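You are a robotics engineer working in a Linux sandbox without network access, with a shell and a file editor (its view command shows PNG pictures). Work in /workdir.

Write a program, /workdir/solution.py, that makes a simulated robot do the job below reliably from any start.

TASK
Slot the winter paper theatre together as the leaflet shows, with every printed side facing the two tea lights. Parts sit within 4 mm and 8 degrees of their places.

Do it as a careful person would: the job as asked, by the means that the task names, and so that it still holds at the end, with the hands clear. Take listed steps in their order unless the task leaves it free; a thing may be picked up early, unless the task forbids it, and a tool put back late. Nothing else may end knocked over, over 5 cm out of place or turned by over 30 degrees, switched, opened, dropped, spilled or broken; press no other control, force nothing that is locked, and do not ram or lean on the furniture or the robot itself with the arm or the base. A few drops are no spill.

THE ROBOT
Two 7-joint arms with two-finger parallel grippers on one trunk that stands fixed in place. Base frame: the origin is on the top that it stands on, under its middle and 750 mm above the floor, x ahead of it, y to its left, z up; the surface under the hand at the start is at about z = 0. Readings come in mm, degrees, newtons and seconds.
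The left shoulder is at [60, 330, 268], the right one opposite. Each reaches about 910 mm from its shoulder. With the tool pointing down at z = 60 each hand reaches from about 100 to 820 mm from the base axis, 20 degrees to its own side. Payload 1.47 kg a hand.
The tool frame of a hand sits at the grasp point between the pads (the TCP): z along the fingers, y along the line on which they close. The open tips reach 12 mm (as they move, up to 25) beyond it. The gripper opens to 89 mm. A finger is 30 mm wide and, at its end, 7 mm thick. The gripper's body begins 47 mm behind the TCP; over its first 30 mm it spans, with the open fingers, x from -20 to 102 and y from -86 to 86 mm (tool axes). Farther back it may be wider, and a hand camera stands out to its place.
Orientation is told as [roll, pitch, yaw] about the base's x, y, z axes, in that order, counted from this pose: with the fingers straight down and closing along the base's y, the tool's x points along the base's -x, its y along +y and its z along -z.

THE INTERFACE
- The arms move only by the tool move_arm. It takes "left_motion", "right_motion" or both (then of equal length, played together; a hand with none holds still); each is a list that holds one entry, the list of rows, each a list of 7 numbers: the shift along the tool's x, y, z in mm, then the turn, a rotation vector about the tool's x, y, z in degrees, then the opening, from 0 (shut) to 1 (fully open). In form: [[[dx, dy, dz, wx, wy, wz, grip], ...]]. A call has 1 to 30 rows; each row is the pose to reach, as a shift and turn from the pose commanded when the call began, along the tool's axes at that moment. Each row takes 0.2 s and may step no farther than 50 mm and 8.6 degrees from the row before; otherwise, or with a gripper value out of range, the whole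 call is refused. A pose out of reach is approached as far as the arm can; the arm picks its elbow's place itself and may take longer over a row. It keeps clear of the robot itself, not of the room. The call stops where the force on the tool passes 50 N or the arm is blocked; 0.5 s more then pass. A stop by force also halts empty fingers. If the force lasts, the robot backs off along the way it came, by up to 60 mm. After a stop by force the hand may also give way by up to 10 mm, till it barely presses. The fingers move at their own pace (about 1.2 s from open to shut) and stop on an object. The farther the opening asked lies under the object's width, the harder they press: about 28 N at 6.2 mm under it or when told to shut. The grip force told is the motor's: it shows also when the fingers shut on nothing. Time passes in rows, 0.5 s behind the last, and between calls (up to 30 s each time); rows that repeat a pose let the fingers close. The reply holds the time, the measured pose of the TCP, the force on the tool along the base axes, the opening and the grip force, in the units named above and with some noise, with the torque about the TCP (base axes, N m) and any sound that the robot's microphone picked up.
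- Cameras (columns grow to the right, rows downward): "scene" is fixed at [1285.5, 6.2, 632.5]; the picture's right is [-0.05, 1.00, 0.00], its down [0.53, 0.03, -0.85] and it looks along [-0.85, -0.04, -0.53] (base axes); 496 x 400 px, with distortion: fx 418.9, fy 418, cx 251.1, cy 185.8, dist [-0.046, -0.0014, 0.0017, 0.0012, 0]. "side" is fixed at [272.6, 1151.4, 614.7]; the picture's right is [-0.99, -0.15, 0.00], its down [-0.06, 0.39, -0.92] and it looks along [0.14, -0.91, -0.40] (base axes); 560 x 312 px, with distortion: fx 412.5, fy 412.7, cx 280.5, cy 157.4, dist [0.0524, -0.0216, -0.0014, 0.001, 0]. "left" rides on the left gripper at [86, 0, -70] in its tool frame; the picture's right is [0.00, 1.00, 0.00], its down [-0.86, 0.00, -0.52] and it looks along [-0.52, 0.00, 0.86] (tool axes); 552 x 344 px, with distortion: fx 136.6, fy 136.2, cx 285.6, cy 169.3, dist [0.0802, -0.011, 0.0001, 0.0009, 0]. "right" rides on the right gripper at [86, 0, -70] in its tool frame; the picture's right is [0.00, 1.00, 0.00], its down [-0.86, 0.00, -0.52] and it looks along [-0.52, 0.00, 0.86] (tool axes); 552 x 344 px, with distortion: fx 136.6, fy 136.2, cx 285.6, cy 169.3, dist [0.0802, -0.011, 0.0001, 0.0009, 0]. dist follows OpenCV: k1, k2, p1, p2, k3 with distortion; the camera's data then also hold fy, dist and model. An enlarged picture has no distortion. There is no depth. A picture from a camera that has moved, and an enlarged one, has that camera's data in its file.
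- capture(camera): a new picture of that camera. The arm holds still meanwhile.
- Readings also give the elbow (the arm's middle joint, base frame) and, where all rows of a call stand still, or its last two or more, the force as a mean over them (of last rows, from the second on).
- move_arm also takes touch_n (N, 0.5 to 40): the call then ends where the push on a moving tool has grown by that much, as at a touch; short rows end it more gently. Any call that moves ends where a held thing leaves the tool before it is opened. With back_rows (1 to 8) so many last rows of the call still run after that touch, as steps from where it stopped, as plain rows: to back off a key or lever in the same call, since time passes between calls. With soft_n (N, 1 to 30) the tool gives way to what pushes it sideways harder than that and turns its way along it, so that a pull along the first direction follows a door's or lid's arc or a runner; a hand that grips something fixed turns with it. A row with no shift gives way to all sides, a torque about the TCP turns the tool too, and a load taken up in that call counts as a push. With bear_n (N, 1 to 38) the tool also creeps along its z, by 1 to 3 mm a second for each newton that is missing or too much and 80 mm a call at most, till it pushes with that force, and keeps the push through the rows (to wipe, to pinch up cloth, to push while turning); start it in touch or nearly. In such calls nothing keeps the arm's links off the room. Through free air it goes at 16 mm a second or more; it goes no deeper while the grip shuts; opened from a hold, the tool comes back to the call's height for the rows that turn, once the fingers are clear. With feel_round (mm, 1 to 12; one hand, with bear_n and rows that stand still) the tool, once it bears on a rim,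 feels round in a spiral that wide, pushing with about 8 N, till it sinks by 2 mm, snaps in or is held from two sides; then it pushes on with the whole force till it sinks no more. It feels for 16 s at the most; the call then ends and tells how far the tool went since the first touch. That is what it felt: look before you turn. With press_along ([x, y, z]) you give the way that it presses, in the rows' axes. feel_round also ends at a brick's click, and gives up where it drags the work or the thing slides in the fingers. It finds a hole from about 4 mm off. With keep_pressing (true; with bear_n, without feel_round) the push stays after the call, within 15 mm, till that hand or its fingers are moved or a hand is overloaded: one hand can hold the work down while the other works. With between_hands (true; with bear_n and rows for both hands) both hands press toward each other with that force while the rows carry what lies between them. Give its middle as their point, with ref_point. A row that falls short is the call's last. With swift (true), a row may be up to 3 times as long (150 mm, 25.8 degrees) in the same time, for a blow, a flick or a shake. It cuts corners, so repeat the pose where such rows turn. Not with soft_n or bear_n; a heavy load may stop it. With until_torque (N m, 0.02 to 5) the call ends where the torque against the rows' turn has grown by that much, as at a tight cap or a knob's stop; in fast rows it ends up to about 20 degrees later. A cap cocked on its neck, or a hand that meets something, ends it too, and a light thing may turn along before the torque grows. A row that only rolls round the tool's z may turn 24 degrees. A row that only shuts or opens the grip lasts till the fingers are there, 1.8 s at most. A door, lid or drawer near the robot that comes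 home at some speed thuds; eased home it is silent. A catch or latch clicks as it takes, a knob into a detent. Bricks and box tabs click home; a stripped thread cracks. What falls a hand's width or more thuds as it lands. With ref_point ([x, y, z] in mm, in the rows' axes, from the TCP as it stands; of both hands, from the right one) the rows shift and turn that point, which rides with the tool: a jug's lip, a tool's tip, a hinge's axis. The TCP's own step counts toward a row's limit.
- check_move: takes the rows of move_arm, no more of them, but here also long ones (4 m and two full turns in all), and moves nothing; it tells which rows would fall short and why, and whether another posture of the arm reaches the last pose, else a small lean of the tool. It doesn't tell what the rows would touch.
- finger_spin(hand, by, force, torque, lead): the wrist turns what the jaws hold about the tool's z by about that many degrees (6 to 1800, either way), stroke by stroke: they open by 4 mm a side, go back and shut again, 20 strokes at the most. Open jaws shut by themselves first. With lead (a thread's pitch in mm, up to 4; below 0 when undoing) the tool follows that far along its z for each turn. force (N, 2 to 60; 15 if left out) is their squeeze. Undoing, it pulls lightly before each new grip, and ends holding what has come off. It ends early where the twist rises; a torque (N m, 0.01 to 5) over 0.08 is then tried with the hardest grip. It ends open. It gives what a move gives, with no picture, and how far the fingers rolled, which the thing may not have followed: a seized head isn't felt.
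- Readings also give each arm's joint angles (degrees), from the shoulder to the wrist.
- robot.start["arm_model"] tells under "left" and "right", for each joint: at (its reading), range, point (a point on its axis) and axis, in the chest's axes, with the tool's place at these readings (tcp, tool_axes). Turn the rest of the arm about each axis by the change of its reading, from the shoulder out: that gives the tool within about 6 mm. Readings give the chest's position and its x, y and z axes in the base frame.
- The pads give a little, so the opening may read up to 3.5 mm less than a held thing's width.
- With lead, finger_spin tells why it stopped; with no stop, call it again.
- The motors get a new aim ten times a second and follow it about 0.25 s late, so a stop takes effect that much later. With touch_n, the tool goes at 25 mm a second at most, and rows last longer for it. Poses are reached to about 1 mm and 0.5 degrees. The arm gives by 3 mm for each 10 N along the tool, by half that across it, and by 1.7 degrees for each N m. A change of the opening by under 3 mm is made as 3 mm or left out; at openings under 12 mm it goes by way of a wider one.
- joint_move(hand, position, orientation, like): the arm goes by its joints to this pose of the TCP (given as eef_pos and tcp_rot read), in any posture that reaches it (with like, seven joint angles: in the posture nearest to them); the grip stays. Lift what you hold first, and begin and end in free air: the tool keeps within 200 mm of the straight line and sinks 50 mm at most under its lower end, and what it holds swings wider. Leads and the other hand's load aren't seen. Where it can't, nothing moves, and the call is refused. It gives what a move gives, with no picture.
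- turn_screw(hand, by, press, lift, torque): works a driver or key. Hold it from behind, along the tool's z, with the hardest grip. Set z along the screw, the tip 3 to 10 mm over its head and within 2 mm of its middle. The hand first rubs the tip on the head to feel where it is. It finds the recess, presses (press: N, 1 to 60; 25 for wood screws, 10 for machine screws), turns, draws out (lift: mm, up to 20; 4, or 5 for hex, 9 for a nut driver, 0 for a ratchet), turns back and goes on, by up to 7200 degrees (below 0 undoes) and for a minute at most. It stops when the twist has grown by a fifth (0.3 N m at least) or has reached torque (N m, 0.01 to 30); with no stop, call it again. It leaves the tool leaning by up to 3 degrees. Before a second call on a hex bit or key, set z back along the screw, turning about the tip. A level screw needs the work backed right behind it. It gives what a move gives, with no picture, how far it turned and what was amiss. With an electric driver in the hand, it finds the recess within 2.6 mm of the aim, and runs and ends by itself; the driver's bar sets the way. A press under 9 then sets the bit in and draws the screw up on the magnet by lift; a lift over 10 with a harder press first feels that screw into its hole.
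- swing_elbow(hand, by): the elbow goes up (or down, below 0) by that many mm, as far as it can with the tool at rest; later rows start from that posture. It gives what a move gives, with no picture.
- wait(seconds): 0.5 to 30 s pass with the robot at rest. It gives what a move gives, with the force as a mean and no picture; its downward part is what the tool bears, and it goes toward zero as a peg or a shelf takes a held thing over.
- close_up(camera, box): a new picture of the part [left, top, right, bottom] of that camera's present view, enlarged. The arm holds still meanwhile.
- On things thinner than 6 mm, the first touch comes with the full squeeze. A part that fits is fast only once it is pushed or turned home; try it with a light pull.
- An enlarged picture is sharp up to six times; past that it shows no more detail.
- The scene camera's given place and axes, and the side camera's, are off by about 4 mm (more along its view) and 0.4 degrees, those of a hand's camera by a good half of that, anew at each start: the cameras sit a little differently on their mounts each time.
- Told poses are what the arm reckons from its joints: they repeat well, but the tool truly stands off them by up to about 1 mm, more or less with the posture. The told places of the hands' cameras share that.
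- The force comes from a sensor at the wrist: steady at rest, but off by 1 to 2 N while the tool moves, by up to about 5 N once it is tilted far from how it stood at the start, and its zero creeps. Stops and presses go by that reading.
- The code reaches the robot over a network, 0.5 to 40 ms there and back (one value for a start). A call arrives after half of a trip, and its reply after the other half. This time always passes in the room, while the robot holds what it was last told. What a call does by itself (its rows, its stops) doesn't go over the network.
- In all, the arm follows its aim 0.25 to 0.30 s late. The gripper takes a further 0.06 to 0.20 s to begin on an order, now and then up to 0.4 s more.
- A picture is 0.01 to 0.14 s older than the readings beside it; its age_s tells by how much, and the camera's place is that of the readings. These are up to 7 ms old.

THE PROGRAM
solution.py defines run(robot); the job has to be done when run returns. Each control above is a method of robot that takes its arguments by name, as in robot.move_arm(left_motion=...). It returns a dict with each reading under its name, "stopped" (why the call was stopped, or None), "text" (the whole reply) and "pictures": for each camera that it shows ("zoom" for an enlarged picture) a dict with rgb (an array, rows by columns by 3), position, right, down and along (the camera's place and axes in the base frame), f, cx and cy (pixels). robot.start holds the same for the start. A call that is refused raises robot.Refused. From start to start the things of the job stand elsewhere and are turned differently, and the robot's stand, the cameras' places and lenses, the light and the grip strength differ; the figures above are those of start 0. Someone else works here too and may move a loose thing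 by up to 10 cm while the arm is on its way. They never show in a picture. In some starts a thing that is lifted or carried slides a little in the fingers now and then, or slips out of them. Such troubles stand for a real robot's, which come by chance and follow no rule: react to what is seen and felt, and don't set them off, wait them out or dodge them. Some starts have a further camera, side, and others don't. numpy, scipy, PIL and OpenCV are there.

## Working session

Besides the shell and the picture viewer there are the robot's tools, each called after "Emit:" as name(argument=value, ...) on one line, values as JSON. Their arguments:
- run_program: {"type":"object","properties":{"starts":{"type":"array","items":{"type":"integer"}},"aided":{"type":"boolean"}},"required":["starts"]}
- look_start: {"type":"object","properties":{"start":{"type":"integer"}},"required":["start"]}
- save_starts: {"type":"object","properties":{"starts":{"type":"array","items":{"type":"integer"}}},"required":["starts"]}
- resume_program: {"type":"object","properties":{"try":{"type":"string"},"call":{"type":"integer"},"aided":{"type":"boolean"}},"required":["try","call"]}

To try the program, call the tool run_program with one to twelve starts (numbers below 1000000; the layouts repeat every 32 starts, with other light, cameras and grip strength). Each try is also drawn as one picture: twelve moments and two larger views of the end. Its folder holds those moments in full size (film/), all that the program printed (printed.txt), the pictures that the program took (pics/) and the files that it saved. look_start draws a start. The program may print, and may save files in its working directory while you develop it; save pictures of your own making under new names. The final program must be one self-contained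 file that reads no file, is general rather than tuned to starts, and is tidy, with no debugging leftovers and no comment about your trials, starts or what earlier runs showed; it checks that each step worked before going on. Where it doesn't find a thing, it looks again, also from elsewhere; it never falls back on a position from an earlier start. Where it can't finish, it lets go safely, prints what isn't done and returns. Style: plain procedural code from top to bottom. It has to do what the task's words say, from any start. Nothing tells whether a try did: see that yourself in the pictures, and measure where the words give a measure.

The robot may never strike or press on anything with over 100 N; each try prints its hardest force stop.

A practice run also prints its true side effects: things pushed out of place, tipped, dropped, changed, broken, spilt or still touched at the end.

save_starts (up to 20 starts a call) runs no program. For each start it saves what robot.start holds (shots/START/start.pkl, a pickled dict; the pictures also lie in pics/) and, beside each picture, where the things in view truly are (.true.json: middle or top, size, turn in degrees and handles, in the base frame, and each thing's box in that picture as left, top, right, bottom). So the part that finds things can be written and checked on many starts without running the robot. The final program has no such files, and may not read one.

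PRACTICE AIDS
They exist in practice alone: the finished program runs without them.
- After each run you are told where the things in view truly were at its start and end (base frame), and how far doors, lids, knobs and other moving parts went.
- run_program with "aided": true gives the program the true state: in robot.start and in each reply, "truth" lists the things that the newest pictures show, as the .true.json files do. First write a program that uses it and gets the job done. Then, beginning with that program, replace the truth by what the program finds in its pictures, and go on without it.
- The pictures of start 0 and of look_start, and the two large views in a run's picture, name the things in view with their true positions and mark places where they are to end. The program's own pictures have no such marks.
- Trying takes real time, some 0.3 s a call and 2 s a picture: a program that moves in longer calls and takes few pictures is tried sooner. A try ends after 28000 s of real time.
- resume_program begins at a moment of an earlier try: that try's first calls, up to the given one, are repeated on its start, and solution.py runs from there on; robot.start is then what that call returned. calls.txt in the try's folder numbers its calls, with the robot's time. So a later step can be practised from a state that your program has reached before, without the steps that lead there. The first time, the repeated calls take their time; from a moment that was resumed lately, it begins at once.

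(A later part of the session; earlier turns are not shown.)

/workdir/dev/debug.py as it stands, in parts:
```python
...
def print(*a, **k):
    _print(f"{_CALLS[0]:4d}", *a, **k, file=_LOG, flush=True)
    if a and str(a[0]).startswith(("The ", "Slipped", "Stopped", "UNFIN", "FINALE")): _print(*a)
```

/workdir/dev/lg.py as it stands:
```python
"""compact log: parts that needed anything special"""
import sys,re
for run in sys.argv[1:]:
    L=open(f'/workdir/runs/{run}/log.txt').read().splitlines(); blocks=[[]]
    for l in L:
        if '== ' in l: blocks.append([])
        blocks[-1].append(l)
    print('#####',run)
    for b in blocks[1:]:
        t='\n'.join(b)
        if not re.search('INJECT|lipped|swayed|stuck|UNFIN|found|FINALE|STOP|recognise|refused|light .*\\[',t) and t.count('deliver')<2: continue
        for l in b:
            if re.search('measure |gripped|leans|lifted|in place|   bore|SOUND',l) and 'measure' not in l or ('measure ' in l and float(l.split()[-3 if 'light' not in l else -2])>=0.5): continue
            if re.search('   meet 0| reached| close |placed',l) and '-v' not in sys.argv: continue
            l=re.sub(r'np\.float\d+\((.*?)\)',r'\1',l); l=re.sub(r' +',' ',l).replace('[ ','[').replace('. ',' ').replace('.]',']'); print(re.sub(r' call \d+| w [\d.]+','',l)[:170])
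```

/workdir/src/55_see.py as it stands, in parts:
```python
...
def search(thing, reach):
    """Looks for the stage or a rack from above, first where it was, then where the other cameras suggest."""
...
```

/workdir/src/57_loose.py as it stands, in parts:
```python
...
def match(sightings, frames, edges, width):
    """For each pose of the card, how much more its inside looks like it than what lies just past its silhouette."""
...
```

Emit:
run_program(starts=[10,17,9,15], aided=true)

```text
start 10: the program ran to its end; ended at 2106 s after 1261 calls; force stops 0; side effects: none; picture: runs/028_start10/film.png
truly, at the start (base frame, mm): theatre stage middle [490.0, 167.0, 9.0], turned -93.0 degrees; curtain panel middle [557.0, -190.0, 61.0], turned 85.0 degrees; icicle panel middle [639.0, -197.0, 61.0], turned 85.0 degrees; forest panel middle [520.0, -186.0, 61.0], turned 85.0 degrees; hill panel middle [600.0, -193.0, 61.0], turned 85.0 degrees; night sky panel middle [480.0, -183.0, 61.0], turned 85.0 degrees; card cottage middle [511.0, 406.0, 37.0], turned 89.0 degrees; card deer middle [513.0, 474.0, 34.0], turned 89.0 degrees; card fox middle [567.0, 444.0, 29.0], turned 89.0 degrees; card snowman middle [568.0, 505.0, 34.0], turned 89.0 degrees; card sleigh middle [566.0, 376.0, 23.0], turned 89.0 degrees; notched comb middle [570.0, -73.0, 20.0], turned 175.0 degrees; battery tea light middle [636.0, 525.0, 23.0], turned 134.0 degrees; notched comb middle [573.0, -36.0, 20.0], turned 175.0 degrees; battery tea light middle [620.0, 425.0, 23.0], turned 83.0 degrees; star crest middle [457.0, 443.0, 28.0], turned 89.0 degrees
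truly, at the end (base frame, mm): theatre stage middle [528.0, 167.0, 9.0], turned -93.0 degrees; curtain panel middle [493.0, 168.0, 62.0], turned -93.0 degrees; icicle panel middle [523.0, 167.0, 62.0], turned -93.0 degrees; forest panel middle [553.0, 165.0, 62.0], turned -93.0 degrees; hill panel middle [583.0, 164.0, 62.0], turned -93.0 degrees; night sky panel middle [613.0, 162.0, 62.0], turned -93.0 degrees; card cottage middle [597.0, 141.0, 38.0], turned -93.0 degrees; card deer middle [569.0, 182.0, 35.0], turned -93.0 degrees; card fox middle [537.0, 137.0, 30.0], turned -93.0 degrees; card snowman middle [510.0, 207.0, 35.0], turned -93.0 degrees; card sleigh middle [458.0, 169.0, 24.0], turned -93.0 degrees; notched comb middle [550.0, 102.0, 117.0], turned 177.0 degrees; battery tea light middle [462.0, 232.0, 30.0], turned -54.0 degrees; notched comb middle [556.0, 229.0, 117.0], turned 177.0 degrees; battery tea light middle [455.0, 108.0, 30.0], turned 171.0 degrees; star crest middle [493.0, 168.0, 143.0], turned -93.0 degrees
The theatre is put together.
FINALE t 2105.7 calls 1261 seen 15 worst 1.1 odd {} []

start 17: the program ran to its end; ended at 1477 s after 889 calls; force stops 0; side effects: none; picture: runs/028_start17/film.png
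truly, at the start (base frame, mm): theatre stage middle [511.0, -236.0, 9.0], turned -56.0 degrees; curtain panel middle [551.0, -608.0, 61.0], turned 85.0 degrees; icicle panel middle [633.0, -616.0, 61.0], turned 85.0 degrees; forest panel middle [513.0, -604.0, 61.0], turned 85.0 degrees; hill panel middle [593.0, -612.0, 61.0], turned 85.0 degrees; night sky panel middle [473.0, -601.0, 61.0], turned 85.0 degrees; card cottage middle [514.0, 50.0, 37.0], turned 90.0 degrees; card deer middle [514.0, 118.0, 34.0], turned 90.0 degrees; card fox middle [569.0, 88.0, 29.0], turned 90.0 degrees; card snowman middle [569.0, 150.0, 34.0], turned 90.0 degrees; card sleigh middle [569.0, 21.0, 23.0], turned 90.0 degrees; notched comb middle [564.0, -492.0, 20.0], turned 175.0 degrees; battery tea light middle [611.0, 41.0, 23.0], turned 96.0 degrees; notched comb middle [568.0, -455.0, 20.0], turned 175.0 degrees; battery tea light middle [657.0, 124.0, 23.0], turned 85.0 degrees; star crest middle [459.0, 85.0, 28.0], turned 90.0 degrees
truly, at the end (base frame, mm): theatre stage middle [549.0, -237.0, 9.0], turned -35.0 degrees; curtain panel middle [529.0, -266.0, 62.0], turned -35.0 degrees; icicle panel middle [546.0, -242.0, 62.0], turned -35.0 degrees; forest panel middle [563.0, -217.0, 62.0], turned -35.0 degrees; hill panel middle [581.0, -193.0, 62.0], turned -35.0 degrees; night sky panel middle [598.0, -168.0, 62.0], turned -35.0 degrees; card cottage middle [607.0, -193.0, 38.0], turned -35.0 degrees; card deer middle [557.0, -194.0, 35.0], turned -35.0 degrees; card fox middle [578.0, -246.0, 30.0], turned -35.0 degrees; card snowman middle [505.0, -231.0, 35.0], turned -35.0 degrees; card sleigh middle [509.0, -295.0, 24.0], turned -35.0 degrees; notched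 comb middle [616.0, -254.0, 117.0], turned -125.0 degrees; battery tea light middle [559.0, -331.0, 30.0], turned 81.0 degrees; notched comb middle [511.0, -180.0, 117.0], turned -125.0 degrees; battery tea light middle [458.0, -259.0, 30.0], turned 90.0 degrees; star crest middle [529.0, -266.0, 143.0], turned -35.0 degrees
Slipped out of the fingers: the cottage.
The theatre is put together.
FINALE t 1477.4 calls 888 seen 15 worst 1.1 odd {} []

start 9: the program ran to its end; ended at 2208 s after 1243 calls; force stops 0; side effects: none; picture: runs/028_start9/film.png
truly, at the start (base frame, mm): theatre stage middle [581.0, -207.0, 9.0], turned 69.0 degrees; curtain panel middle [569.0, -560.0, 61.0], turned 93.0 degrees; icicle panel middle [652.0, -556.0, 61.0], turned 93.0 degrees; forest panel middle [532.0, -563.0, 61.0], turned 93.0 degrees; hill panel middle [612.0, -558.0, 61.0], turned 93.0 degrees; night sky panel middle [492.0, -565.0, 61.0], turned 93.0 degrees; card cottage middle [514.0, 50.0, 37.0], turned 90.0 degrees; card deer middle [514.0, 118.0, 34.0], turned 90.0 degrees; card fox middle [569.0, 88.0, 29.0], turned 90.0 degrees; card snowman middle [569.0, 150.0, 34.0], turned 90.0 degrees; card sleigh middle [569.0, 21.0, 23.0], turned 90.0 degrees; notched comb middle [565.0, -444.0, 20.0], turned -177.0 degrees; battery tea light middle [339.0, 67.0, 18.0], turned 128.0 degrees; notched comb middle [563.0, -407.0, 20.0], turned -177.0 degrees; battery tea light middle [657.0, 209.0, 23.0], turned -45.0 degrees; star crest middle [459.0, 85.0, 28.0], turned 90.0 degrees
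truly, at the end (base frame, mm): theatre stage middle [547.0, -191.0, 9.0], turned 56.0 degrees; curtain panel middle [576.0, -211.0, 62.0], turned 57.0 degrees; icicle panel middle [551.0, -194.0, 62.0], turned 56.0 degrees; forest panel middle [526.0, -178.0, 62.0], turned 56.0 degrees; hill panel middle [501.0, -161.0, 62.0], turned 56.0 degrees; night sky panel middle [476.0, -144.0, 62.0], turned 56.0 degrees; card cottage middle [501.0, -134.0, 38.0], turned 57.0 degrees; card deer middle [504.0, -184.0, 35.0], turned 56.0 degrees; card fox middle [555.0, -161.0, 30.0], turned 56.0 degrees; card snowman middle [542.0, -236.0, 35.0], turned 56.0 degrees; card sleigh middle [508.0, 43.0, 23.0], turned 89.0 degrees; notched comb middle [562.0, -124.0, 117.0], turned 146.0 degrees; battery tea light middle [339.0, 67.0, 18.0], turned 128.0 degrees; notched comb middle [491.0, -230.0, 117.0], turned 146.0 degrees; battery tea light middle [653.0, 200.0, 23.0], turned -46.0 degrees; star crest middle [576.0, -210.0, 143.0], turned 56.0 degrees
Slipped out of the fingers: the first comb.
Slipped out of the fingers: the sleigh.
Slipped out of the fingers: the sleigh.
UNFINISHED the sleigh does not go into its place
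Stopped: the sleigh does not go into its place. Not in place: sleigh, first tea light, second tea light.
FINALE t 2207.8 calls 1240 seen 12 worst 1.1 odd {} ['the sleigh does not go into its place']

start 15: the program ran to its end; ended at 975 s after 615 calls; force stops 0; side effects: none; picture: runs/028_start15/film.png
truly, at the start (base frame, mm): theatre stage middle [420.0, -61.0, 9.0], turned -40.0 degrees; curtain panel middle [733.0, -289.0, 61.0], turned 131.0 degrees; icicle panel middle [795.0, -234.0, 61.0], turned 131.0 degrees; forest panel middle [705.0, -314.0, 61.0], turned 131.0 degrees; hill panel middle [765.0, -261.0, 61.0], turned 131.0 degrees; night sky panel middle [675.0, -340.0, 61.0], turned 131.0 degrees; card cottage middle [257.0, 116.0, 37.0], turned 135.0 degrees; card deer middle [209.0, 164.0, 34.0], turned 135.0 degrees; card fox middle [269.0, 182.0, 29.0], turned 135.0 degrees; card snowman middle [226.0, 226.0, 34.0], turned 135.0 degrees; card sleigh middle [317.0, 134.0, 23.0], turned 135.0 degrees; notched comb middle [657.0, -199.0, 20.0], turned -139.0 degrees; battery tea light middle [256.0, 287.0, 23.0], turned 124.0 degrees; notched comb middle [633.0, -172.0, 20.0], turned -139.0 degrees; battery tea light middle [62.0, 73.0, 18.0], turned -34.0 degrees; star crest middle [194.0, 102.0, 28.0], turned 135.0 degrees
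truly, at the end (base frame, mm): theatre stage middle [513.0, -53.0, 9.0], turned -40.0 degrees; curtain panel middle [491.0, -80.0, 62.0], turned -40.0 degrees; icicle panel middle [510.0, -57.0, 62.0], turned -40.0 degrees; forest panel middle [529.0, -34.0, 62.0], turned -40.0 degrees; hill panel middle [548.0, -11.0, 62.0], turned -40.0 degrees; night sky panel middle [568.0, 12.0, 62.0], turned -40.0 degrees; card cottage middle [575.0, -13.0, 38.0], turned -40.0 degrees; card deer middle [525.0, -11.0, 35.0], turned -40.0 degrees; card fox middle [542.0, -64.0, 30.0], turned -40.0 degrees; card snowman middle [470.0, -43.0, 35.0], turned -40.0 degrees; card sleigh middle [469.0, -108.0, 24.0], turned -39.0 degrees; notched comb middle [579.0, -75.0, 117.0], turned -130.0 degrees; battery tea light middle [421.0, -68.0, 30.0], turned 5.0 degrees; notched comb middle [480.0, 7.0, 117.0], turned -130.0 degrees; battery tea light middle [517.0, -146.0, 30.0], turned 167.0 degrees; star crest middle [491.0, -80.0, 143.0], turned -40.0 degrees
The theatre is put together.
FINALE t 975.2 calls 615 seen 15 worst 1.1 odd {} []
```

```bash
cd /workdir; python dev/lg.py 028_start9 | cut -c1-150; grep -E "ease|shift stage|recognise|places" runs/028_start15/log.txt runs/028_start9/log.txt | cut -c1-170
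```

```text
##### 028_start9
 361 == first comb t 578.2
 361 first comb right merit 29 grasp [0 0 43 0 0 0]
 371 Slipped out of the fingers: the first comb.
 372 STOP move_arm stopped in row 1 (right hand): the held thing left the tool; the commanded pose is now the measured one
 384 found first comb [561 -408 44 4 -180 -3] 0.47 4
 384 pick up first comb right 20 of 80 [-14 0 -10 -47 0 -174] 3 16
 393 shut 3.1
 402 held [-3.1 0 7.6 0 -0.4 -0 ] [0.74 0.8 ]
 402 deliver first comb right stage [-64 25] [[-99]]
 409 hand over right to left [30 0 45 0 0 0] [25 25 23 23 23 23]
 412 taken 2.9 [3.9, 1.5, -2.6]
 423 held [4 0 1.5 -0 1.4 0 ] [0.68 0.73]
 423 deliver first comb left stage [-64 25] [[17]]
 433 [near [-1.4 0.7 0.2] yaw 0 tilt 179 ]
 436 swayed 7.7
 438 swayed 7.5
 440 swayed 7.6
 442 swayed 7.8
 444 swayed 7.6
 446 lowered [-0.1 0.1 -7.5 0 -0.1 0.2] short 7.5 [0.3, 0.3, 2.8]
 447 [stuck [-1.8 0.6 0.3] yaw 0 tilt 180 ]
 458 held [0.2 0 -0.2 -0 -0.2 0 ] [0.66 0.72]
 467 [near [-1 0 0.9] yaw 0 tilt 180 ]
 470 swayed 7.5
 472 swayed 7.4
 474 swayed 7.5
 476 swayed 7.5
 478 swayed 7.7
 480 lowered [0 0.1 -7.4 0.1 0 0.1] short 7.4 [0.7, 0.5, 3.0]
 481 [stuck [-1.4 -0.1 0.3] yaw 0 tilt 180 ]
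 487 swayed 7.7
 489 swayed 7.7
 491 swayed 7.6
 493 swayed 7.5
 495 swayed 7.5
 497 lowered [-0.2 -0.1 -7.6 -0.2 0.3 0.2] short 7.6 [0.3, -0.1, 2.7]
 498 [stuck [-1.7 0.5 0 ] yaw 0 tilt 179 ]
 504 swayed 15.7
 506 swayed 15.7
 508 swayed 15.7
 510 swayed 15.7
 512 swayed 15.4
 514 lowered [0.4 -0.1 -15.5 0 -0.2 0.1] short 15.5 [0.6, 0.7, 3.0]
 515 [stuck [-1.1 0.2 0.3] yaw 0 tilt 180 ]
 519 deliver first comb left stage [-64 25] [[-81]]
 525 hand over left to right [-80 0 15 -127 -0 127] [24 24 24 24 24 24]
 528 taken 2.9 [-1.7, 0.8, 0.9]
 538 held [-2.1 -0 1.1 -0 0.7 -0 ] [0.64 0.7 ]
 538 deliver first comb right stage [-64 25] [[-99]]
 545 hand over right to left [-30 0 45 0 0 180] [25 25 23 23 23 23]
 548 taken 2.9 [1.8, 1.0, -1.3]
 554 refused it found no way there; nothing moved
 561 held [0.6 -0 -0.2 -0 -0.5 0 ] [0.83 0.83]
 561 deliver first comb left stage [-64 25] [[28]]
 571 [near [-0.4 0.1 0.1] yaw 180 tilt 0 ]
 574 swayed -0.6
 576 lowered [-0.6 -0.1 0.5 0.1 0.1 -0.2] short -0.5 [0.8, 0.6, 3.0]
 583 == second comb t 1024.5
 583 second comb right merit 29 grasp [0 0 43 0 0 0]
 598 deliver second comb right stage [64 25] [[29]]
 606 [near [-2.3 -0.5 -3.9] yaw 0 tilt 0 ]
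 609 swayed 3.7
 611 swayed 3.7
 613 swayed 3.6
 615 swayed 3.7
 617 swayed 3.6
 619 lowered [-0.3 0.2 -3.7 0.1 0 0.2] short 3.7 [-0.3, -0.1, 2.6]
 620 [stuck [-2 -0.4 -4.2] yaw 0 tilt 0 ]
 630 held [-1.2 -0 -2.9 0 0 -0 ] [0.76 0.76]
 639 [near [-0.7 0.2 -1.6] yaw 0 tilt 0 ]
 640 lowered [-0 -0.6 -0.9 -0 0 0.3] short 0.9 [-0.2, -0.4, 0.5]
 705 == sleigh t 1210.1
 705 sleigh right merit 28 grasp [-3 -8 46 8 -24 91]
 717 deliver sleigh right stage [0 -70] [[21]]
 726 [near [-1.8 -1.4 1.6] yaw 0 tilt 2 ]
 728 lowered [-2.7 -1.6 -9.4 -0 -0 0.1] short 9.9 [-1.5, 0.4, 3.2]
 729 [stuck [-1.8 -1.4 1.1] yaw 0 tilt 2 ]
 740 held [-2.9 1.2 2.6 1.8 3.2 2.8] [0.52 0.46]
 740 deliver sleigh right figure rack [-35 -23.5] [[10]]
 749 [near [-0.2 -0.8 -0.8] yaw -2 tilt 3 ]
 751 lowered [-1.2 -1.9 -6.8 0.2 0.1 -0 ] short 7.1 [-0.2, 0.0, 5.7]
 752 [stuck [-0.3 -0.8 -1.1] yaw -1 tilt 3 ]
 763 held [-0.6 2.2 0.5 4.9 0.3 1.3] [0.49 0.42]
 772 [near [0 -1.4 -0.8] yaw -1 tilt 3 ]
 774 lowered [-0.6 -1.8 -7 0.1 -0.3 -0.2] short 7.2 [-0.3, -1.7, 4.3]
 775 [stuck [-0.2 -1.2 -1.2] yaw -1 tilt 3 ]
 780 lowered [-0.6 -1.8 -6.8 0.3 0.1 -0.2] short 7.0 [1.7, -0.6, 3.8]
 781 [stuck [-0.4 -0.8 -1 ] yaw -1 tilt 2 ]
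 786 lowered [-1.4 -2.4 -8.4 -0.1 0.3 -0 ] short 8.8 [-1.1, -0.3, 5.0]
 787 [stuck [-0.4 -1.5 -0.8] yaw -2 tilt 2 ]
 792 lowered [-1.3 -2.3 -8.2 -0.2 0.2 -0 ] short 8.6 [-1.2, -0.6, 4.6]
 793 [stuck [0.3 -1.3 -0.6] yaw -2 tilt 2 ]
 798 lowered [-1.5 -2.1 -8.1 0.4 0.1 -0.1] short 8.5 [0.0, 0.3, 3.0]
 799 [stuck [0.1 -1.6 -0.5] yaw -2 tilt 3 ]
 808 hand over right to left [14 0 -7 174 0 47] [15 15 9 9 8 8]
 810 held [-0.2 -2.7 0.8 -7.5 0.2 -1.8] [0.55 0.49]
 813 taken 3.1 [5.1, 3.5, -1.2]
 824 held [0.4 0 -1.2 0 -1.7 -0 ] [0.56 0.37]
 824 deliver sleigh left stage [0 -70] [[-99]]
 831 hand over left to right [-24 0 48 -23 -0 178] [8 5 5 5 5 5]
 834 taken 3.1 [-2.3, 1.1, 1.2]
 844 held [0.2 -0 0.9 -0 1 0 ] [0.8 0.64]
 844 deliver sleigh right figure rack [-35 -23.5] [[12]]
 853 [near [0 -0.9 -0.4] yaw 0 tilt 0 ]
 854 lowered [0.3 0.2 -0.2 0.2 -0 0.2] short 0.3 [-1.8, -1.0, 2.7]
 861 sleigh right merit 28 grasp [-3 -8 46 8 -24 91]
 873 deliver sleigh right stage [0 -70] [[21]]
 882 [near [-1.9 -0.7 1.3] yaw 0 tilt 3 ]
 884 lowered [-2.7 -2 -8.9 0.1 0.1 0.1] short 9.5 [0.1, 0.7, 3.8]
 885 [stuck [-1.6 -1 1.2] yaw 0 tilt 3 ]
 896 held [-3.5 -0.9 2.2 -2.5 3.6 3.2] [0.53 0.44]
 896 deliver sleigh right figure rack [0 78.5] [[10]]
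 905 [near [0.5 -0.7 -0.8] yaw -3 tilt 3 ]
 907 lowered [-1.6 -1.6 -6.8 -0.2 0.2 0.1] short 7.1 [1.4, -0.5, 3.9]
 908 [stuck [0.8 -0.4 -0.4] yaw -3 tilt 2 ]
 919 held [0 -0.3 -0.2 -1.4 0.3 -0 ] [0.53 0.44]
 928 [near [0.4 -0.6 -1.3] yaw -3 tilt 4 ]
 930 lowered [-2.2 -2.2 -6.6 -0.4 0.2 0.1] short 7.3 [0.6, -1.2, 4.0]
 931 [stuck [0.2 -0.7 -0.4] yaw -3 tilt 3 ]
 936 lowered [-3.4 -2.4 -7.1 0.2 0 -0.2] short 8.3 [-1.0, -0.9, 3.2]
 937 [stuck [-0.2 -1.4 -0.5] yaw -3 tilt 4 ]
 942 lowered [-2.8 -2.1 -7.4 -0.1 0.1 0 ] short 8.2 [-0.9, -0.6, 3.6]
 943 [stuck [0.4 -1.1 -0.3] yaw -3 tilt 4 ]
 948 lowered [-2.3 -1.9 -6.6 -0.1 0.2 -0 ] short 7.2 [0.1, -1.1, 3.9]
 949 [stuck [-0.1 -0.8 -0.3] yaw -3 tilt 3 ]
 954 lowered [-2.4 -1.5 -6.7 0.4 -0.1 -0.1] short 7.3 [1.3, 0.6, 3.2]
 955 [stuck [0 -1.1 -0.5] yaw -3 tilt 4 ]
 964 hand over right to left [14 0 -7 174 0 47] [12 12 8 8 7 7]
 966 held [0.1 -3.4 1.3 -9.2 0.1 -1.7] [0.53 0.48]
 969 taken 3.1 [3.9, 3.7, -1.1]
 975 refused it found no way there; nothing moved
 982 held [-0.4 0 -1.4 0 -0.6 0 ] [0.55 0.39]
 982 deliver sleigh left stage [0 -70] [[-99]]
 989 hand over left to right [-24 0 48 -23 -0 178] [8 6 6 5 5 5]
 992 taken 2.9 [-2.4, 1.0, 0.9]
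1002 held [0.1 0 1 -0 0.4 -0 ] [0.81 0.64]
1002 deliver sleigh right figure rack [-35 -23.5] [[12]]
1011 [near [-0.7 -0.6 -0.8] yaw 0 tilt 1 ]
1012 lowered [0.6 0.2 -0.3 0.4 -0.1 0.1] short 0.4 [-1.0, 0.3, 0.7]
1019 sleigh right merit 28 grasp [-3 -8 46 8 -24 91]
1031 deliver sleigh right stage [0 -70] [[21]]
1040 [near [-2.9 0.2 1 ] yaw 2 tilt 5 ]
1042 lowered [-3.1 -2.4 -9.8 -0.2 -0.1 -0.1] short 10.5 [-1.9, -0.1, 3.7]
1043 [stuck [-2.4 -0.2 1.5] yaw 2 tilt 5 ]
1054 held [-3.3 0.7 2.3 0.6 3.6 2.9] [0.54 0.46]
1054 deliver sleigh right figure rack [-35 -23.5] [[10]]
1063 [near [-0.2 -0.3 -0.5] yaw -2 tilt 3 ]
1065 lowered [-1.8 -1.8 -6.7 0.1 0.1 0.1] short 7.2 [1.4, 1.0, 2.0]
1066 [stuck [-0.5 -1.1 -0.3] yaw -2 tilt 3 ]
1077 held [-0.3 0.1 0.5 0.9 0.2 0.3] [0.54 0.46]
1086 [near [0.3 -0.2 -1.1] yaw -2 tilt 3 ]
1088 lowered [-1.2 -2.4 -7.1 0.1 0 0.2] short 7.5 [0.8, -0.2, 3.8]
1089 [stuck [0 0.1 -0.8] yaw -2 tilt 3 ]
1094 lowered [-1.9 -1.9 -8.1 -0.3 0.1 -0.3] short 8.5 [-0.3, 0.1, 3.9]
1095 [stuck [-0.1 -0 -0.7] yaw -1 tilt 2 ]
1100 lowered [-2.4 -2.8 -7.7 0.4 0.2 -0.1] short 8.5 [-1.5, -0.3, 4.0]
1101 [stuck [-0.2 -0.9 -0.8] yaw -2 tilt 3 ]
1106 lowered [-1.9 -1.4 -7 -0.2 -0.1 0.3] short 7.4 [-1.9, -1.2, 4.0]
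1107 [stuck [-0.3 -0.6 -0.6] yaw -2 tilt 3 ]
1112 lowered [-1.8 -2 -5.1 0.3 0 -0.6] short 5.7 [0.0, 1.3, 3.7]
1113 [stuck [0.3 -1 -1 ] yaw -1 tilt 3 ]
1122 hand over right to left [14 0 -7 174 0 47] [11 11 9 9 6 6]
1124 held [0.1 -2.3 0.7 -5.6 0 -1.8] [0.59 0.54]
1127 taken 3.1 [2.9, 3.1, -2.9]
1138 held [0 -0 -1.1 -0 -1.3 0 ] [0.53 0.36]
1138 deliver sleigh left stage [0 -70] [[-99]]
1142 Slipped out of the fingers: the sleigh.
1156 found sleigh [470 36 16 -80 48 -50] 0.62 4
1156 pick up sleigh right 17 of 34 [0 -23 -4 -69 -69 -69] 20 30
1166 shut 20.0
1168 deliver sleigh right stage [0 -70] [[-99]]
1170 Slipped out of the fingers: the sleigh.
1187 found sleigh [518 96 16 -80 52 -53] 0.6 4
1187 pick up sleigh left 12 of 32 [1 -22 25 -64 -77 -77] 40 50
1197 shut 42.4
1199 deliver sleigh left stage [0 -70] [[-99]]
1204 hand over left to right [0 0 44 0 0 180] [5 5 5 5 2 2]
1206 held [1 -1.3 0.7 -3.8 -0.4 0.6] [0.54 0.43]
1209 taken 3.1 [-1.0, 1.1, 1.1]
1219 held [-0.4 0 0.8 -0 -0.2 0 ] [0.61 0.3 ]
1219 deliver sleigh right figure rack [-35 -23.5] [[14]]
1228 [near [-1 -0.5 -1.6] yaw 0 tilt 0 ]
1229 lowered [-0.3 0.1 -0.7 -0 -0 -0.2] short 0.7 [-0.7, 0.2, 2.9]
1236 UNFINISHED the sleigh does not go into its place
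1240 FINALE t 2207.8 calls 1240 seen 12 worst 1.1 odd {} ['the sleigh does not go into its place']
runs/028_start15/log.txt:  16    recognise panel rack [-4.  2.  0.] 0.62
runs/028_start15/log.txt:  20    recognise figure rack [-11.  -2.   3.] 0.73
runs/028_start15/log.txt:  27    recognise stage [  -8.   -5. -176.] 0.88
runs/028_start15/log.txt:  30    recognise stage [-12.  -6. -90.] 0.91
runs/028_start15/log.txt:  37    recognise stage [ -9.   0. 179.] 0.9
runs/028_start15/log.txt:  97    ease [29. 29. 29. 29. 29. 29. 29. 29. 29. 29. 29. 29. 29.  9. 11. 18.]
runs/028_start15/log.txt:  97    places [(18, np.float64(25.0), np.float64(25.0), np.float64(-0.0)), (18, np.float64(0.0), np.float64(36.0), np.float64(-0.0)), (18, np.fl
runs/028_start15/log.txt:  97    shift stage left [ 81. -70.  38.  -0.  -0. -90.] 80.0 [25. 25.  0. -0. -0. -0.]
runs/028_start15/log.txt: 108    recognise stage [65. 66.  1.] 0.9
runs/028_start9/log.txt:  17    recognise panel rack [4. 3. 2.] 0.46
runs/028_start9/log.txt:  23    recognise figure rack [ 0.  8. -3.] 0.81
runs/028_start9/log.txt:  28    recognise stage [-3. 12. -2.] 0.92
runs/028_start9/log.txt:  85    ease [29. 29. 29. 29. 29. 29. 29. 29. 29. 29. 29. 29. 29. 27. 28. -5.]
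runs/028_start9/log.txt:  85    places [(17, np.float64(0.0), np.float64(36.0), np.float64(-11.0)), (17, np.float64(-25.0), np.float64(25.0), np.float64(-11.0)), (17, np.
runs/028_start9/log.txt:  85    shift stage right [-81. -70.  38.   0.   0.  90.] 51.0 [  0.  36.   0.  -0.  -0. -11.]
runs/028_start9/log.txt: 105    recognise stage [0. 1. 0.] 0.93
```

```bash
cd /workdir; sed -n '1,60p' runs/028_start15/log.txt | sed -E 's/np\.float[0-9]+//g; s/ +/ /g' | cut -c1-150; sed -n '/ease/,/== cottage/p' runs/028_start9/log.txt runs/028_start10/log.txt runs/028_start17/log.txt | grep -v places| sed -E 's/np\.float[0-9]+//g; s/ +/ /g' | cut -c1-120
```

```text
 5 leaflet [ 288. -186.] 138 0.82
 5 stage [414. -56.] 140 0.89
 5 figure rack [208. 130.] 135 0.61
 5 panel rack [ 730. -284.] 131 0.54
 10 leaflet [ 305. -190.] 138 0.82 0.5
 16 recognise panel rack [-4. 2. 0.] 0.62
 16 measure panel rack [ 0.1 0.06 -0.69 0.13] z -0.69 0.95 278 278
 20 recognise figure rack [-11. -2. 3.] 0.73
 20 measure figure rack [ 0.19 -0.34 -0.48 0.03] z -0.48 0.9 204 204
 27 recognise stage [ -8. -5. -176.] 0.88
 27 measure stage [ 0.3 -0.72 4.03 0.03] z 4.03 0.4 260 850
 30 recognise stage [-12. -6. -90.] 0.91
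 30 measure stage [ 0.68 -0.67 4.05 0.16] z 4.05 0.45 260 850
 37 recognise stage [ -9. 0. 179.] 0.9
 37 measure stage [ 0.23 0.58 -0.93 0.15] z -0.93 0.64 260 850
 44 measure stage [-0.57 -1. 6.02 0.33] z 5.09 0.58 249 839
 47 measure stage [-0.19 1.5 0.2 0.03] z 5.3 0.69 247 837
 50 measure stage [ 1.69 1.03 -0.02 -0.13] z 5.28 0.74 260 850
 53 measure stage [ 1.27 -1.38 0.05 0.18] z 5.33 0.46 251 841
 56 measure stage [-0.04 -2.76 -0.58 0.24] z 4.69 0.42 247 837
 59 measure stage [ 0.57 -2.53 -1.3 0.23] z 3.98 0.45 221 777
 59 calibrated left [ 0.58 -1.47 6.11 0.32 0.15 0.07] [0.19 0.17 0.17]
 66 measure stage [-0.19 -0.65 -1.45 -0.29] z -1.45 0.93 256 846
 69 measure stage [-0.33 -0.76 -0.31 -0. ] z -1.76 0.96 245 835
 72 measure stage [-1.37 0.49 0.06 0.01] z -1.69 0.97 252 842
 75 measure stage [ 0.14 1.28 -0.07 -0.08] z -1.77 0.97 260 850
 78 measure stage [1.13 0.02 0.22 0.03] z -1.54 0.95 248 838
 81 measure stage [ 0.14 0.1 -0.03 0. ] z -1.57 0.65 223 749
 81 calibrated right [ 0.82 0.62 -2.01 0.05 0.01 -0.1 ] [0.22 0.14 0.12 0.16 0.16 0.17]
 87 measure stage [-6.29 -1.13 1.13 -0.02] z 1.13 0.94 260 850
 87 measure figure rack [ 9.79 1.44 0.92 -0.14] z 0.44 0.52 210 210
 87 measure panel rack [4.86 3.95 0.97 0.13] z 0.28 0.89 289 289
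 87 scene [ 7.54 0.73 -0.23 -0.26 -0.46 -0.09] 12 0.91
 87 measure stage [0.74 0.38 0.23 0.22] z 0.23 0.8 260 850
 87 measure figure rack [0.84 0.16 0.25 0.26] z -0.22 0.96 210 210
 87 measure panel rack [-0.13 0.11 0.48 0.38] z -0.21 0.95 290 290
 87 scene [ 9.39 -0.58 0.08 -0.33 -0.55 -0.05] 12 0.83
 87 measure stage [0.93 0.43 0.25 0.2 ] z 0.25 0.74 260 850
 87 measure figure rack [0.4 0.01 0.2 0.31] z -0.28 0.78 210 210
 87 measure panel rack [0.05 0.18 0.52 0.38] z -0.17 0.95 290 290
 87 scene [10.31 -1.2 -0.13 -0.35 -0.6 -0.03] 12 0.85
 91 light first tea light [257. 286. 3.] 0.62
 94 light second tea light [255. -65. 3.] 0.11
 97 light second tea light [65. 71. 3.] 0.83
 97 ease [29. 29. 29. 29. 29. 29. 29. 29. 29. 29. 29. 29. 29. 9. 11. 18.]
 97 places [(18, (25.0), (25.0), (-0.0)), (18, (0.0), (36.0), (-0.0)), (18, (-25.0), (25.0), (-0.0)), (17, (25.0), (25.0), (-11.0))] 39
 97 shift stage left [ 81. -70. 38. -0. -0. -90.] 80.0 [25. 25. 0. -0. -0. -0.]
 101 measure stage [ 1.17 0.51 -0.08 0.22] z -0.09 0.91 179 667
 103 measure stage [11.01 5.42 0.04 0.43] z -0.04 0.0 128 498
 108 recognise stage [65. 66. 1.] 0.9
 108 measure stage [-0.01 0.07 0.89 0.16] z 0.8 0.68 260 850
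 108 == cottage call 108 t 206.6
 108 cottage right merit 25 grasp [ -4. 0. 59. -16. 0. 179.]
 116 measure figure rack [ 0.88 -0.36 1.07 0.16] z 0.59 0.97 188 188
 118 measure figure rack [ 0.07 -0.23 -0.08 0.01] z 0.51 0.96 158 158
 121 gripped [ 0.9 -0.2 0.9 0.1 0. 0.5] 2.8 25.1
 124 [ lifted [ 0.5 -0.1 -0.4] yaw 0 tilt 0 ] w 2.8 call 124
 124 deliver cottage right stage [22. 70.] [[25.]]
 127 measure stage [-2.3 0.07 -0.81 -0.3 ] z -0.01 0.96 203 667
 129 measure stage [ 0.13 -0.3 0.03 -0.08] z 0.02 0.96 168 597
 85 ease [29. 29. 29. 29. 29. 29. 29. 29. 29. 29. 29. 29. 29. 27. 28. -5.]
 85 shift stage right [-81. -70. 38. 0. 0. 90.] 51.0 [ 0. 36. 0. -0. -0. -11.]
 92 measure stage [ 0.41 0.09 0.02 -0.01] z 0.02 0.94 226 588
 94 measure stage [0.18 0.14 0.11 0.02] z 0.13 0.89 149 377
 97 gripped 21.3
 105 recognise stage [0. 1. 0.] 0.93
 105 measure stage [-0.27 -0.27 -0.1 0.11] z -0.1 0.94 260 850
 105 == cottage call 105 t 199.7
 75 ease [29. 29. 29. 29. 29. 29. 29. 29. 29. 29. 29. 29. 29. -4. 3. 9.]
 75 shift stage right [ 81. -70. 38. -0. -0. -90.] 62.0 [ 0. 36. -0. 0. 0. -0.]
 82 measure stage [ 0.04 0.31 -0.08 0. ] z -0.09 0.95 184 672
 84 measure stage [-0.11 -0.51 -0.01 0.02] z -0.09 0.95 148 618
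 87 gripped 20.9
 97 recognise stage [ -4. -0. 180.] 0.94
 97 measure stage [-0.09 -0.15 0.12 0.13] z 0.12 0.93 260 850
 97 == cottage call 97 t 193.3
 82 ease [29. 29. 29. 29. 29. 29. 29. 29. 29. 29. 29. 29. 29. 10. -6. 28.]
 82 shift stage right [ 81. -70. 38. 0. 0. 90.] 46.0 [25. 25. 0. -0. 0. 22.]
 89 measure stage [ 0.12 0.37 0.07 -0.02] z 0.07 0.94 230 630
 91 measure stage [ 0.04 0.17 0.26 -0. ] z 0.33 0.83 160 410
 94 gripped 21.3
 102 recognise stage [ -2. 0. 180.] 0.93
 102 measure stage [-0.18 -0.16 0.36 -0.06] z 0.36 0.92 260 850
 102 == cottage call 102 t 208.4
```

```bash
cd /workdir; cat > dev/lg.py <<'E'
"""compact log: parts that needed anything special"""
import sys,re
for run in [a for a in sys.argv[1:] if a[0]!='-']:
    L=open(f'/workdir/runs/{run}/log.txt').read().splitlines(); blocks=[[]]
    for l in L:
        if '== ' in l: blocks.append([])
        blocks[-1].append(l)
    print('#####',run)
    for b in blocks[1:]:
        t='\n'.join(b)
        if not re.search('INJECT|lipped|swayed|stuck|UNFIN|found|STOP|recognise|light .*light \\[|NOT IN',t) and t.count('deliver')<2: continue
        out=[]
        for l in b:
            if re.search('measure |gripped|leans|lifted|in place|   bore|SOUND|refused|FINALE|   meet 0| reached|placed|left the tool',l) and not ('measure ' in l and float(l.split()[-3 if 'light' not in l else -2])<0.5): continue
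            l=re.sub(r'np\.float\d+\((.*?)\)',r'\1',l); l=re.sub(r' +',' ',l).replace('[ ','[').replace('. ',' ').replace('.]',']').replace('-0 ','0 '); l=re.sub(r' call \d+| w [\d.]+| t [\d.]+| grasp.*','',l).strip()
            n,l=l.split(' ',1); l=re.sub(r'lowered \[.*?\] short (\S+).*',r'low \1',l); l=re.sub(r'\[stuck.*','stuck',l); l=l.replace('swayed','sw').replace('deliver '+b[0].split('== ')[1].split(' call')[0],'deliver')
            out.append((n+' ' if re.match('==|found|held|Slip|hand|pick|STOP|meas|drag|NOT',l) else '')+l[:130])
        print(' | '.join(out))
E
python dev/lg.py 028_start10 028_start17 028_start15; for f in runs/02[5-8]*/log.txt; do sed -n '/== sleigh/,/== first tea/p' $f | grep -E "gripped|near" | head -2 | sed -E 's/ +/ /g' | tr '\n' ' '; echo; done
```

```text
##### 028_start10
125 == deer | deer left merit 29 | deliver left stage [-16 40] [[29]] | [near [-1 1.3 -0.3] yaw 0 tilt 0 ] | low 11.4 | stuck | 157 held [-0.8 0 -0.1 0 -0.2 0 ] [0.51 0.41] | deliver left figure rack [-35 -23.5] [[14]] | [near [2.7 -0.1 -0.4] yaw 0 tilt 0 ] | low 0.5 | deer left merit 29 | deliver left stage [-16 40] [[29]] | [near [-1.2 1 0.4] yaw 0 tilt 1 ] | low -0.2
202 == fox | fox left merit 29 | deliver left stage [26 10] [[29]] | [near [0.2 0.6 -6.4] yaw 0 tilt 3 ] | low 12.5 | stuck | 234 held [-2.5 0 -11.4 0 3.7 0 ] [0.71 0.28] | [near [0.6 0.4 0.4] yaw 0 tilt 0 ] | low 7.8 | stuck | low 12.3 | stuck | low 12.4 | stuck | low 12.0 | stuck | low 10.1 | stuck | deliver left figure rack [-35 -23.5] [[14]] | [near [2.8 -0.7 0.7] yaw 0 tilt 0 ] | low 6.1 | stuck | 294 held [-0.2 0 0.3 0 0.1 0 ] [0.71 0.28] | [near [2.8 0.1 -0.6] yaw 0 tilt 0 ] | low 7.8 | stuck | low -0.1 | fox left merit 29 | deliver left stage [26 10] [[29]] | [near [-2 1 1.2] yaw 0 tilt 0 ]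 | low 10.2 | stuck | 349 held [-1.8 0 -0.2 0 -0.2 0 ] [0.45 0.2 ] | [near [0.7 0.9 0.2] yaw 0 tilt 0 ] | low 10.1 | stuck | low 11.0 | stuck | low 10.0 | stuck | low 11.1 | stuck | low 11.1 | stuck | deliver left figure rack [-35 -23.5] [[14]] | [near [2.6 -0.3 1.3] yaw 0 tilt 0 ] | low 4.9 | stuck | 409 held [-2 0 -5.9 0 4 0 ] [0.64 0.27] | [near [2.2 0.2 -0.2] yaw 0 tilt 0 ] | low 4.9 | stuck | low -0.1 | fox left merit 29 | deliver left stage [26 10] [[29]] | [near [-1.5 0.5 1 ] yaw 0 tilt 1 ] | low 10.5 | stuck | 464 held [-1.6 0 0 0 0 0 ] [0.47 0.18] | [near [0.5 1.2 0.8] yaw 0 tilt 0 ] | low 10.1 | stuck | low 11.3 | stuck | low 10.4 | stuck | low 11.2 | stuck | low 10.6 | stuck | deliver left figure rack [-35 -23.5] [[14]] | [near [1.7 -0.6 0.2] yaw 0 tilt 0 ] | low 6.8 | stuck | 524 held [-0.4 0 0.1 0 1.4 0 ] [0.45 0.2 ] | [near [2.5 -0.3 -3.2] yaw 0 tilt 1 ] | low 10.9 | stuck | low 4.4 | fox left merit 29 | deliver left stage [26 10] [[29]] | [near [-2 1 0.3] yaw 0 tilt 0 ] | low 0.6
604 == night sky | night sky left merit 28 | deliver left stage [0 85] [[29]] | [near [-0.6 0.2 -3 ] yaw 0 tilt 0 ] | low 3.3 | stuck | 637 held [4.9 0 -5.9 0 -2.9 0 ] [0.9 0.86] | [near [1.4 0.9 -1 ] yaw 0 tilt 1 ] | low 1.4
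656 == hill | hill right merit 22 | deliver right stage [0 55] [[25]] | [near [0.4 0.2 -0.4] yaw 0 tilt 0 ] | low 12.1 | stuck | 708 held [0 0 0.6 0 0.2 0 ] [0.85 0.64] | [near [3.5 0.7 -7.3] yaw 0 tilt 5 ] | low 12.9 | stuck | low 12.9 | stuck | low 13.0 | stuck | low 13.3 | stuck | low 12.7 | stuck | deliver right panel rack [0 80] [[13]] | [near [3.4 -0.6 -7.1] yaw 0 tilt 5 ] | low 12.4 | stuck | 774 held [7.2 0 -6.1 0 -4.7 0 ] [0.87 0.66] | [near [0.1 -0.6 -0.9] yaw 0 tilt 0 ] | low 1.0 | hill left merit 28 | deliver left stage [0 55] [[29]] | [near [-0.7 1 -0.6] yaw 0 tilt 0 ] | low 0.8
908 == first comb | first comb left merit 29 | deliver left stage [-64 25] [[29]] | [near [-1.7 -0.8 -0.2] yaw 0 tilt 0 ] | sw 8.2 | sw 8.0 | sw 7.8 | sw 4.4 | sw 0.2 | low 0.2
1012 == star crest | star crest left merit 28 | deliver left stage [0 -35] [[29]] | [near [-0.8 0.6 -5.5] yaw 0 tilt 0 ] | sw 5.0 | sw 5.0 | sw 4.9 | sw 5.1 | sw 4.9 | low 4.9 | stuck | 1055 held [-1.2 0 -5.1 0 0.1 0 ] [0.74 0.73] | [near [0.3 1 0.5] yaw 0 tilt 0 ] | low 0.1
1072 == sleigh | sleigh left merit 13 | deliver left panel rack [0 -40] [[11]] | [near [-2.6 0.7 2.1] yaw -1 tilt 3 ] | low -1.1 | sleigh right merit 27 | deliver right stage [0 -70] [[22]] | [near [-1.1 0.4 -1.1] yaw 0 tilt 1 ] | low 12.4 | stuck | 1142 held [-3.4 2.4 -0.1 0.1 4.1 -0.3] [0.55 0.5 ] | [near [0.6 -1.1 1 ] yaw -1 tilt 2 ] | low -0.6
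1161 == first tea light | first tea light left merit 10 | deliver left panel rack [118 0] [[10]] | [near [-0.9 -2.1 -0.7] yaw -101 tilt 1 ] | low -0.5 | first tea light right merit 20 | deliver right stage [-62 -70] [[15]] | [near [-0.4 -0.2 -0.5] yaw 39 tilt 1 ] | low -0.2
##### 028_start17
102 == cottage | cottage right merit 29 | deliver right stage [22 70] [[29]] | 115 Slipped out of the fingers: the cottage. | 132 found cottage [557 -13 15 104 0 -3] 0.68 4 | 132 pick up cottage left 13 of 12 [0 26 18 58 58 -76] 34 44 | close [-0.5 0.5 -0.1 -0.5 0.5 1.9] 0.72 | shut 34.1 | deliver left stage [22 70] [[-99]] | 149 hand over left to right [0 0 79 0 0 180] [23 23 21 21 20 20] | 151 held [0.7 0 0 -2 -2.2 0.3] [0.51 0.47] | taken 3.1 [1.4, -1.0, 1.0] | 164 held [-0.7 0 0.9 0 1.3 0 ] [0.77 0.76] | deliver right stage [22 70] [[28]] | [near [0 -0.2 -0.8] yaw 0 tilt 0 ] | low 0.2
182 == deer | deer right merit 29 | deliver right stage [-16 40] [[29]] | [near [0.1 0.1 0.1] yaw 0 tilt 0 ] | low 8.5 | stuck | 214 held [-0.3 0 0.5 0 0.4 0 ] [0.44 0.37] | [near [0 0.2 -1.2] yaw 0 tilt 0 ] | low 11.6 | stuck | low 11.6 | stuck | low 12.5 | stuck | low 12.4 | stuck | low 0.9
314 == night sky | night sky right merit 29 | deliver right stage [0 85] [[29]] | [near [-1 0.2 -6.7] yaw 0 tilt 0 ] | low 6.1 | stuck | 350 held [-1.2 0 -5.6 0 0.3 0 ] [0.9 0.86] | [near [0.7 -0.3 -7.4] yaw 0 tilt 1 ] | low 16.7 | stuck | low 16.5 | stuck | low 7.8 | stuck | low 12.7 | stuck | low 7.3 | stuck | deliver right panel rack [0 80] [[14]] | [near [1.6 0 -7.3] yaw 0 tilt 1 ] | low 6.7 | stuck | 412 held [0.1 0 -6.6 0 -0.1 0 ] [0.9 0.9] | [near [1.3 -0.2 -0.6] yaw 0 tilt 0 ] | low 0.5 | night sky right merit 29 | 437 measure panel rack [-0.05 0.19 0.04 -0.03] z 0.57 0.46 216 216 | recognise panel rack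 [1 9 -1] 0.43 | 442 measure panel rack [0.18 0.17 -0.01 -0.09] z 0.52 0.38 226 226 | recognise panel rack [3 8 2] 0.44 | 450 measure panel rack [-0.38 -0.02 0.07 0.06] z 0.44 0.43 216 216 | deliver right stage [0 85] [[29]] | [near [-0.3 -0.2 -1 ] yaw 0 tilt 0 ] | low 0.3
556 == curtain | curtain right merit 29 | deliver right stage [0 -35] [[29]] | [near [-1.8 -0.3 -0.8] yaw 0 tilt 3 ] | low 9.2 | stuck | 589 held [-3.4 0 -0.3 0 2 0 ] [0.9 0.9] | [near [1.6 -0.4 -1 ] yaw 0 tilt 1 ] | low 1.4
608 == first comb | first comb right merit 29 | deliver right stage [-64 25] [[29]] | [near [0.1 0 -1.5] yaw 0 tilt 0 ] | sw 9.0 | sw 6.4 | sw 1.1 | low 1.1
727 == sleigh | sleigh right merit 15 | deliver right stage [0 -70] [[12]] | [near [-3 2.5 3.1] yaw -1 tilt 5 ] | low 8.8 | stuck | 761 held [-3.4 1.3 3.3 -3.7 4.2 -0.1] [0.61 0.54] | deliver right panel rack [154 0] [[9]] | [near [-0.6 0.5 -0.1] yaw 0 tilt 1 ] | low -0.6 | sleigh right merit 18 | deliver right stage [0 -70] [[12]] | [near [-1.9 0.3 0.8] yaw 0 tilt 3 ] | low 2.3
810 == first tea light | first tea light right merit 24 | deliver right stage [-62 -70] [[17]] | [near [-0.6 -0.7 0 ] yaw 125 tilt 1 ] | low 3.3 | stuck | low 2.1
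844 == second tea light | second tea light right merit 28 | deliver right stage [62 -70] [[22]] | [near [-0.1 0.3 -0.1] yaw 116 tilt 0 ] | low 3.6 | stuck | low 4.1 | stuck | low -0.0 | The theatre is put together.
##### 028_start15
139 == deer | deer right merit 10 | deliver right stage [-16 40] [[18]] | [near [0.8 0.5 -0.1] yaw 0 tilt 1 ] | low -0.2
343 == curtain | curtain right merit 17 | deliver right stage [0 -35] [[18]] | [near [2.3 0 -0.9] yaw 0 tilt 1 ] | low 11.1 | stuck | 377 held [3.2 0 0.4 0 -0.2 0 ] [0.87 0.88] | [near [-0.5 0.3 -1.3] yaw 0 tilt 1 ] | low 0.8
396 == first comb | first comb right merit 28 | deliver right stage [-64 25] [[29]] | [near [-0.8 0.8 -0.1] yaw 0 tilt 0 ] | sw 7.7 | sw 7.4 | sw 0.3 | low -0.3

1221 gripped [ 0.4 -0.3 0.7 0.1 -0.2 -0.2] 39.2 17.9 1270 [ near [ 0.6 -0.2 -0.8] yaw 0 tilt 0 ] w 2.7 call 1270 
1433 gripped [-0.2 0. -0.2 -0. -0. 0.1] 39.0 19.0 1559 [ near [-1.1 -0.2 0.5] yaw 0 tilt 0 ] w 2.9 call 1559 

1081 gripped [ 0.4 0.1 -0.2 0. -0.1 -0.1] 38.8 16.6 1094 [ near [-2.6 0.7 2.1] yaw -1 tilt 3 ] w 38.8 call 1094 
 537 gripped [ 0.5 0.2 0.3 -0.1 -0.1 -0.2] 39.6 16.3  549 [ near [-1.1 -0.1 0.4] yaw 0 tilt 3 ] w 39.6 call 549 
 736 gripped [-0. 0.1 -1.7 0.2 -0. -0. ] 38.7 16.6  747 [ near [-3. 2.5 3.1] yaw -1 tilt 5 ] w 38.7 call 747 
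 714 gripped [ 0.5 0.3 0.4 0.1 0. -0.3] 39.5 16.6  726 [ near [-1.8 -1.4 1.6] yaw 0 tilt 2 ] w 38.7 call 726 
```

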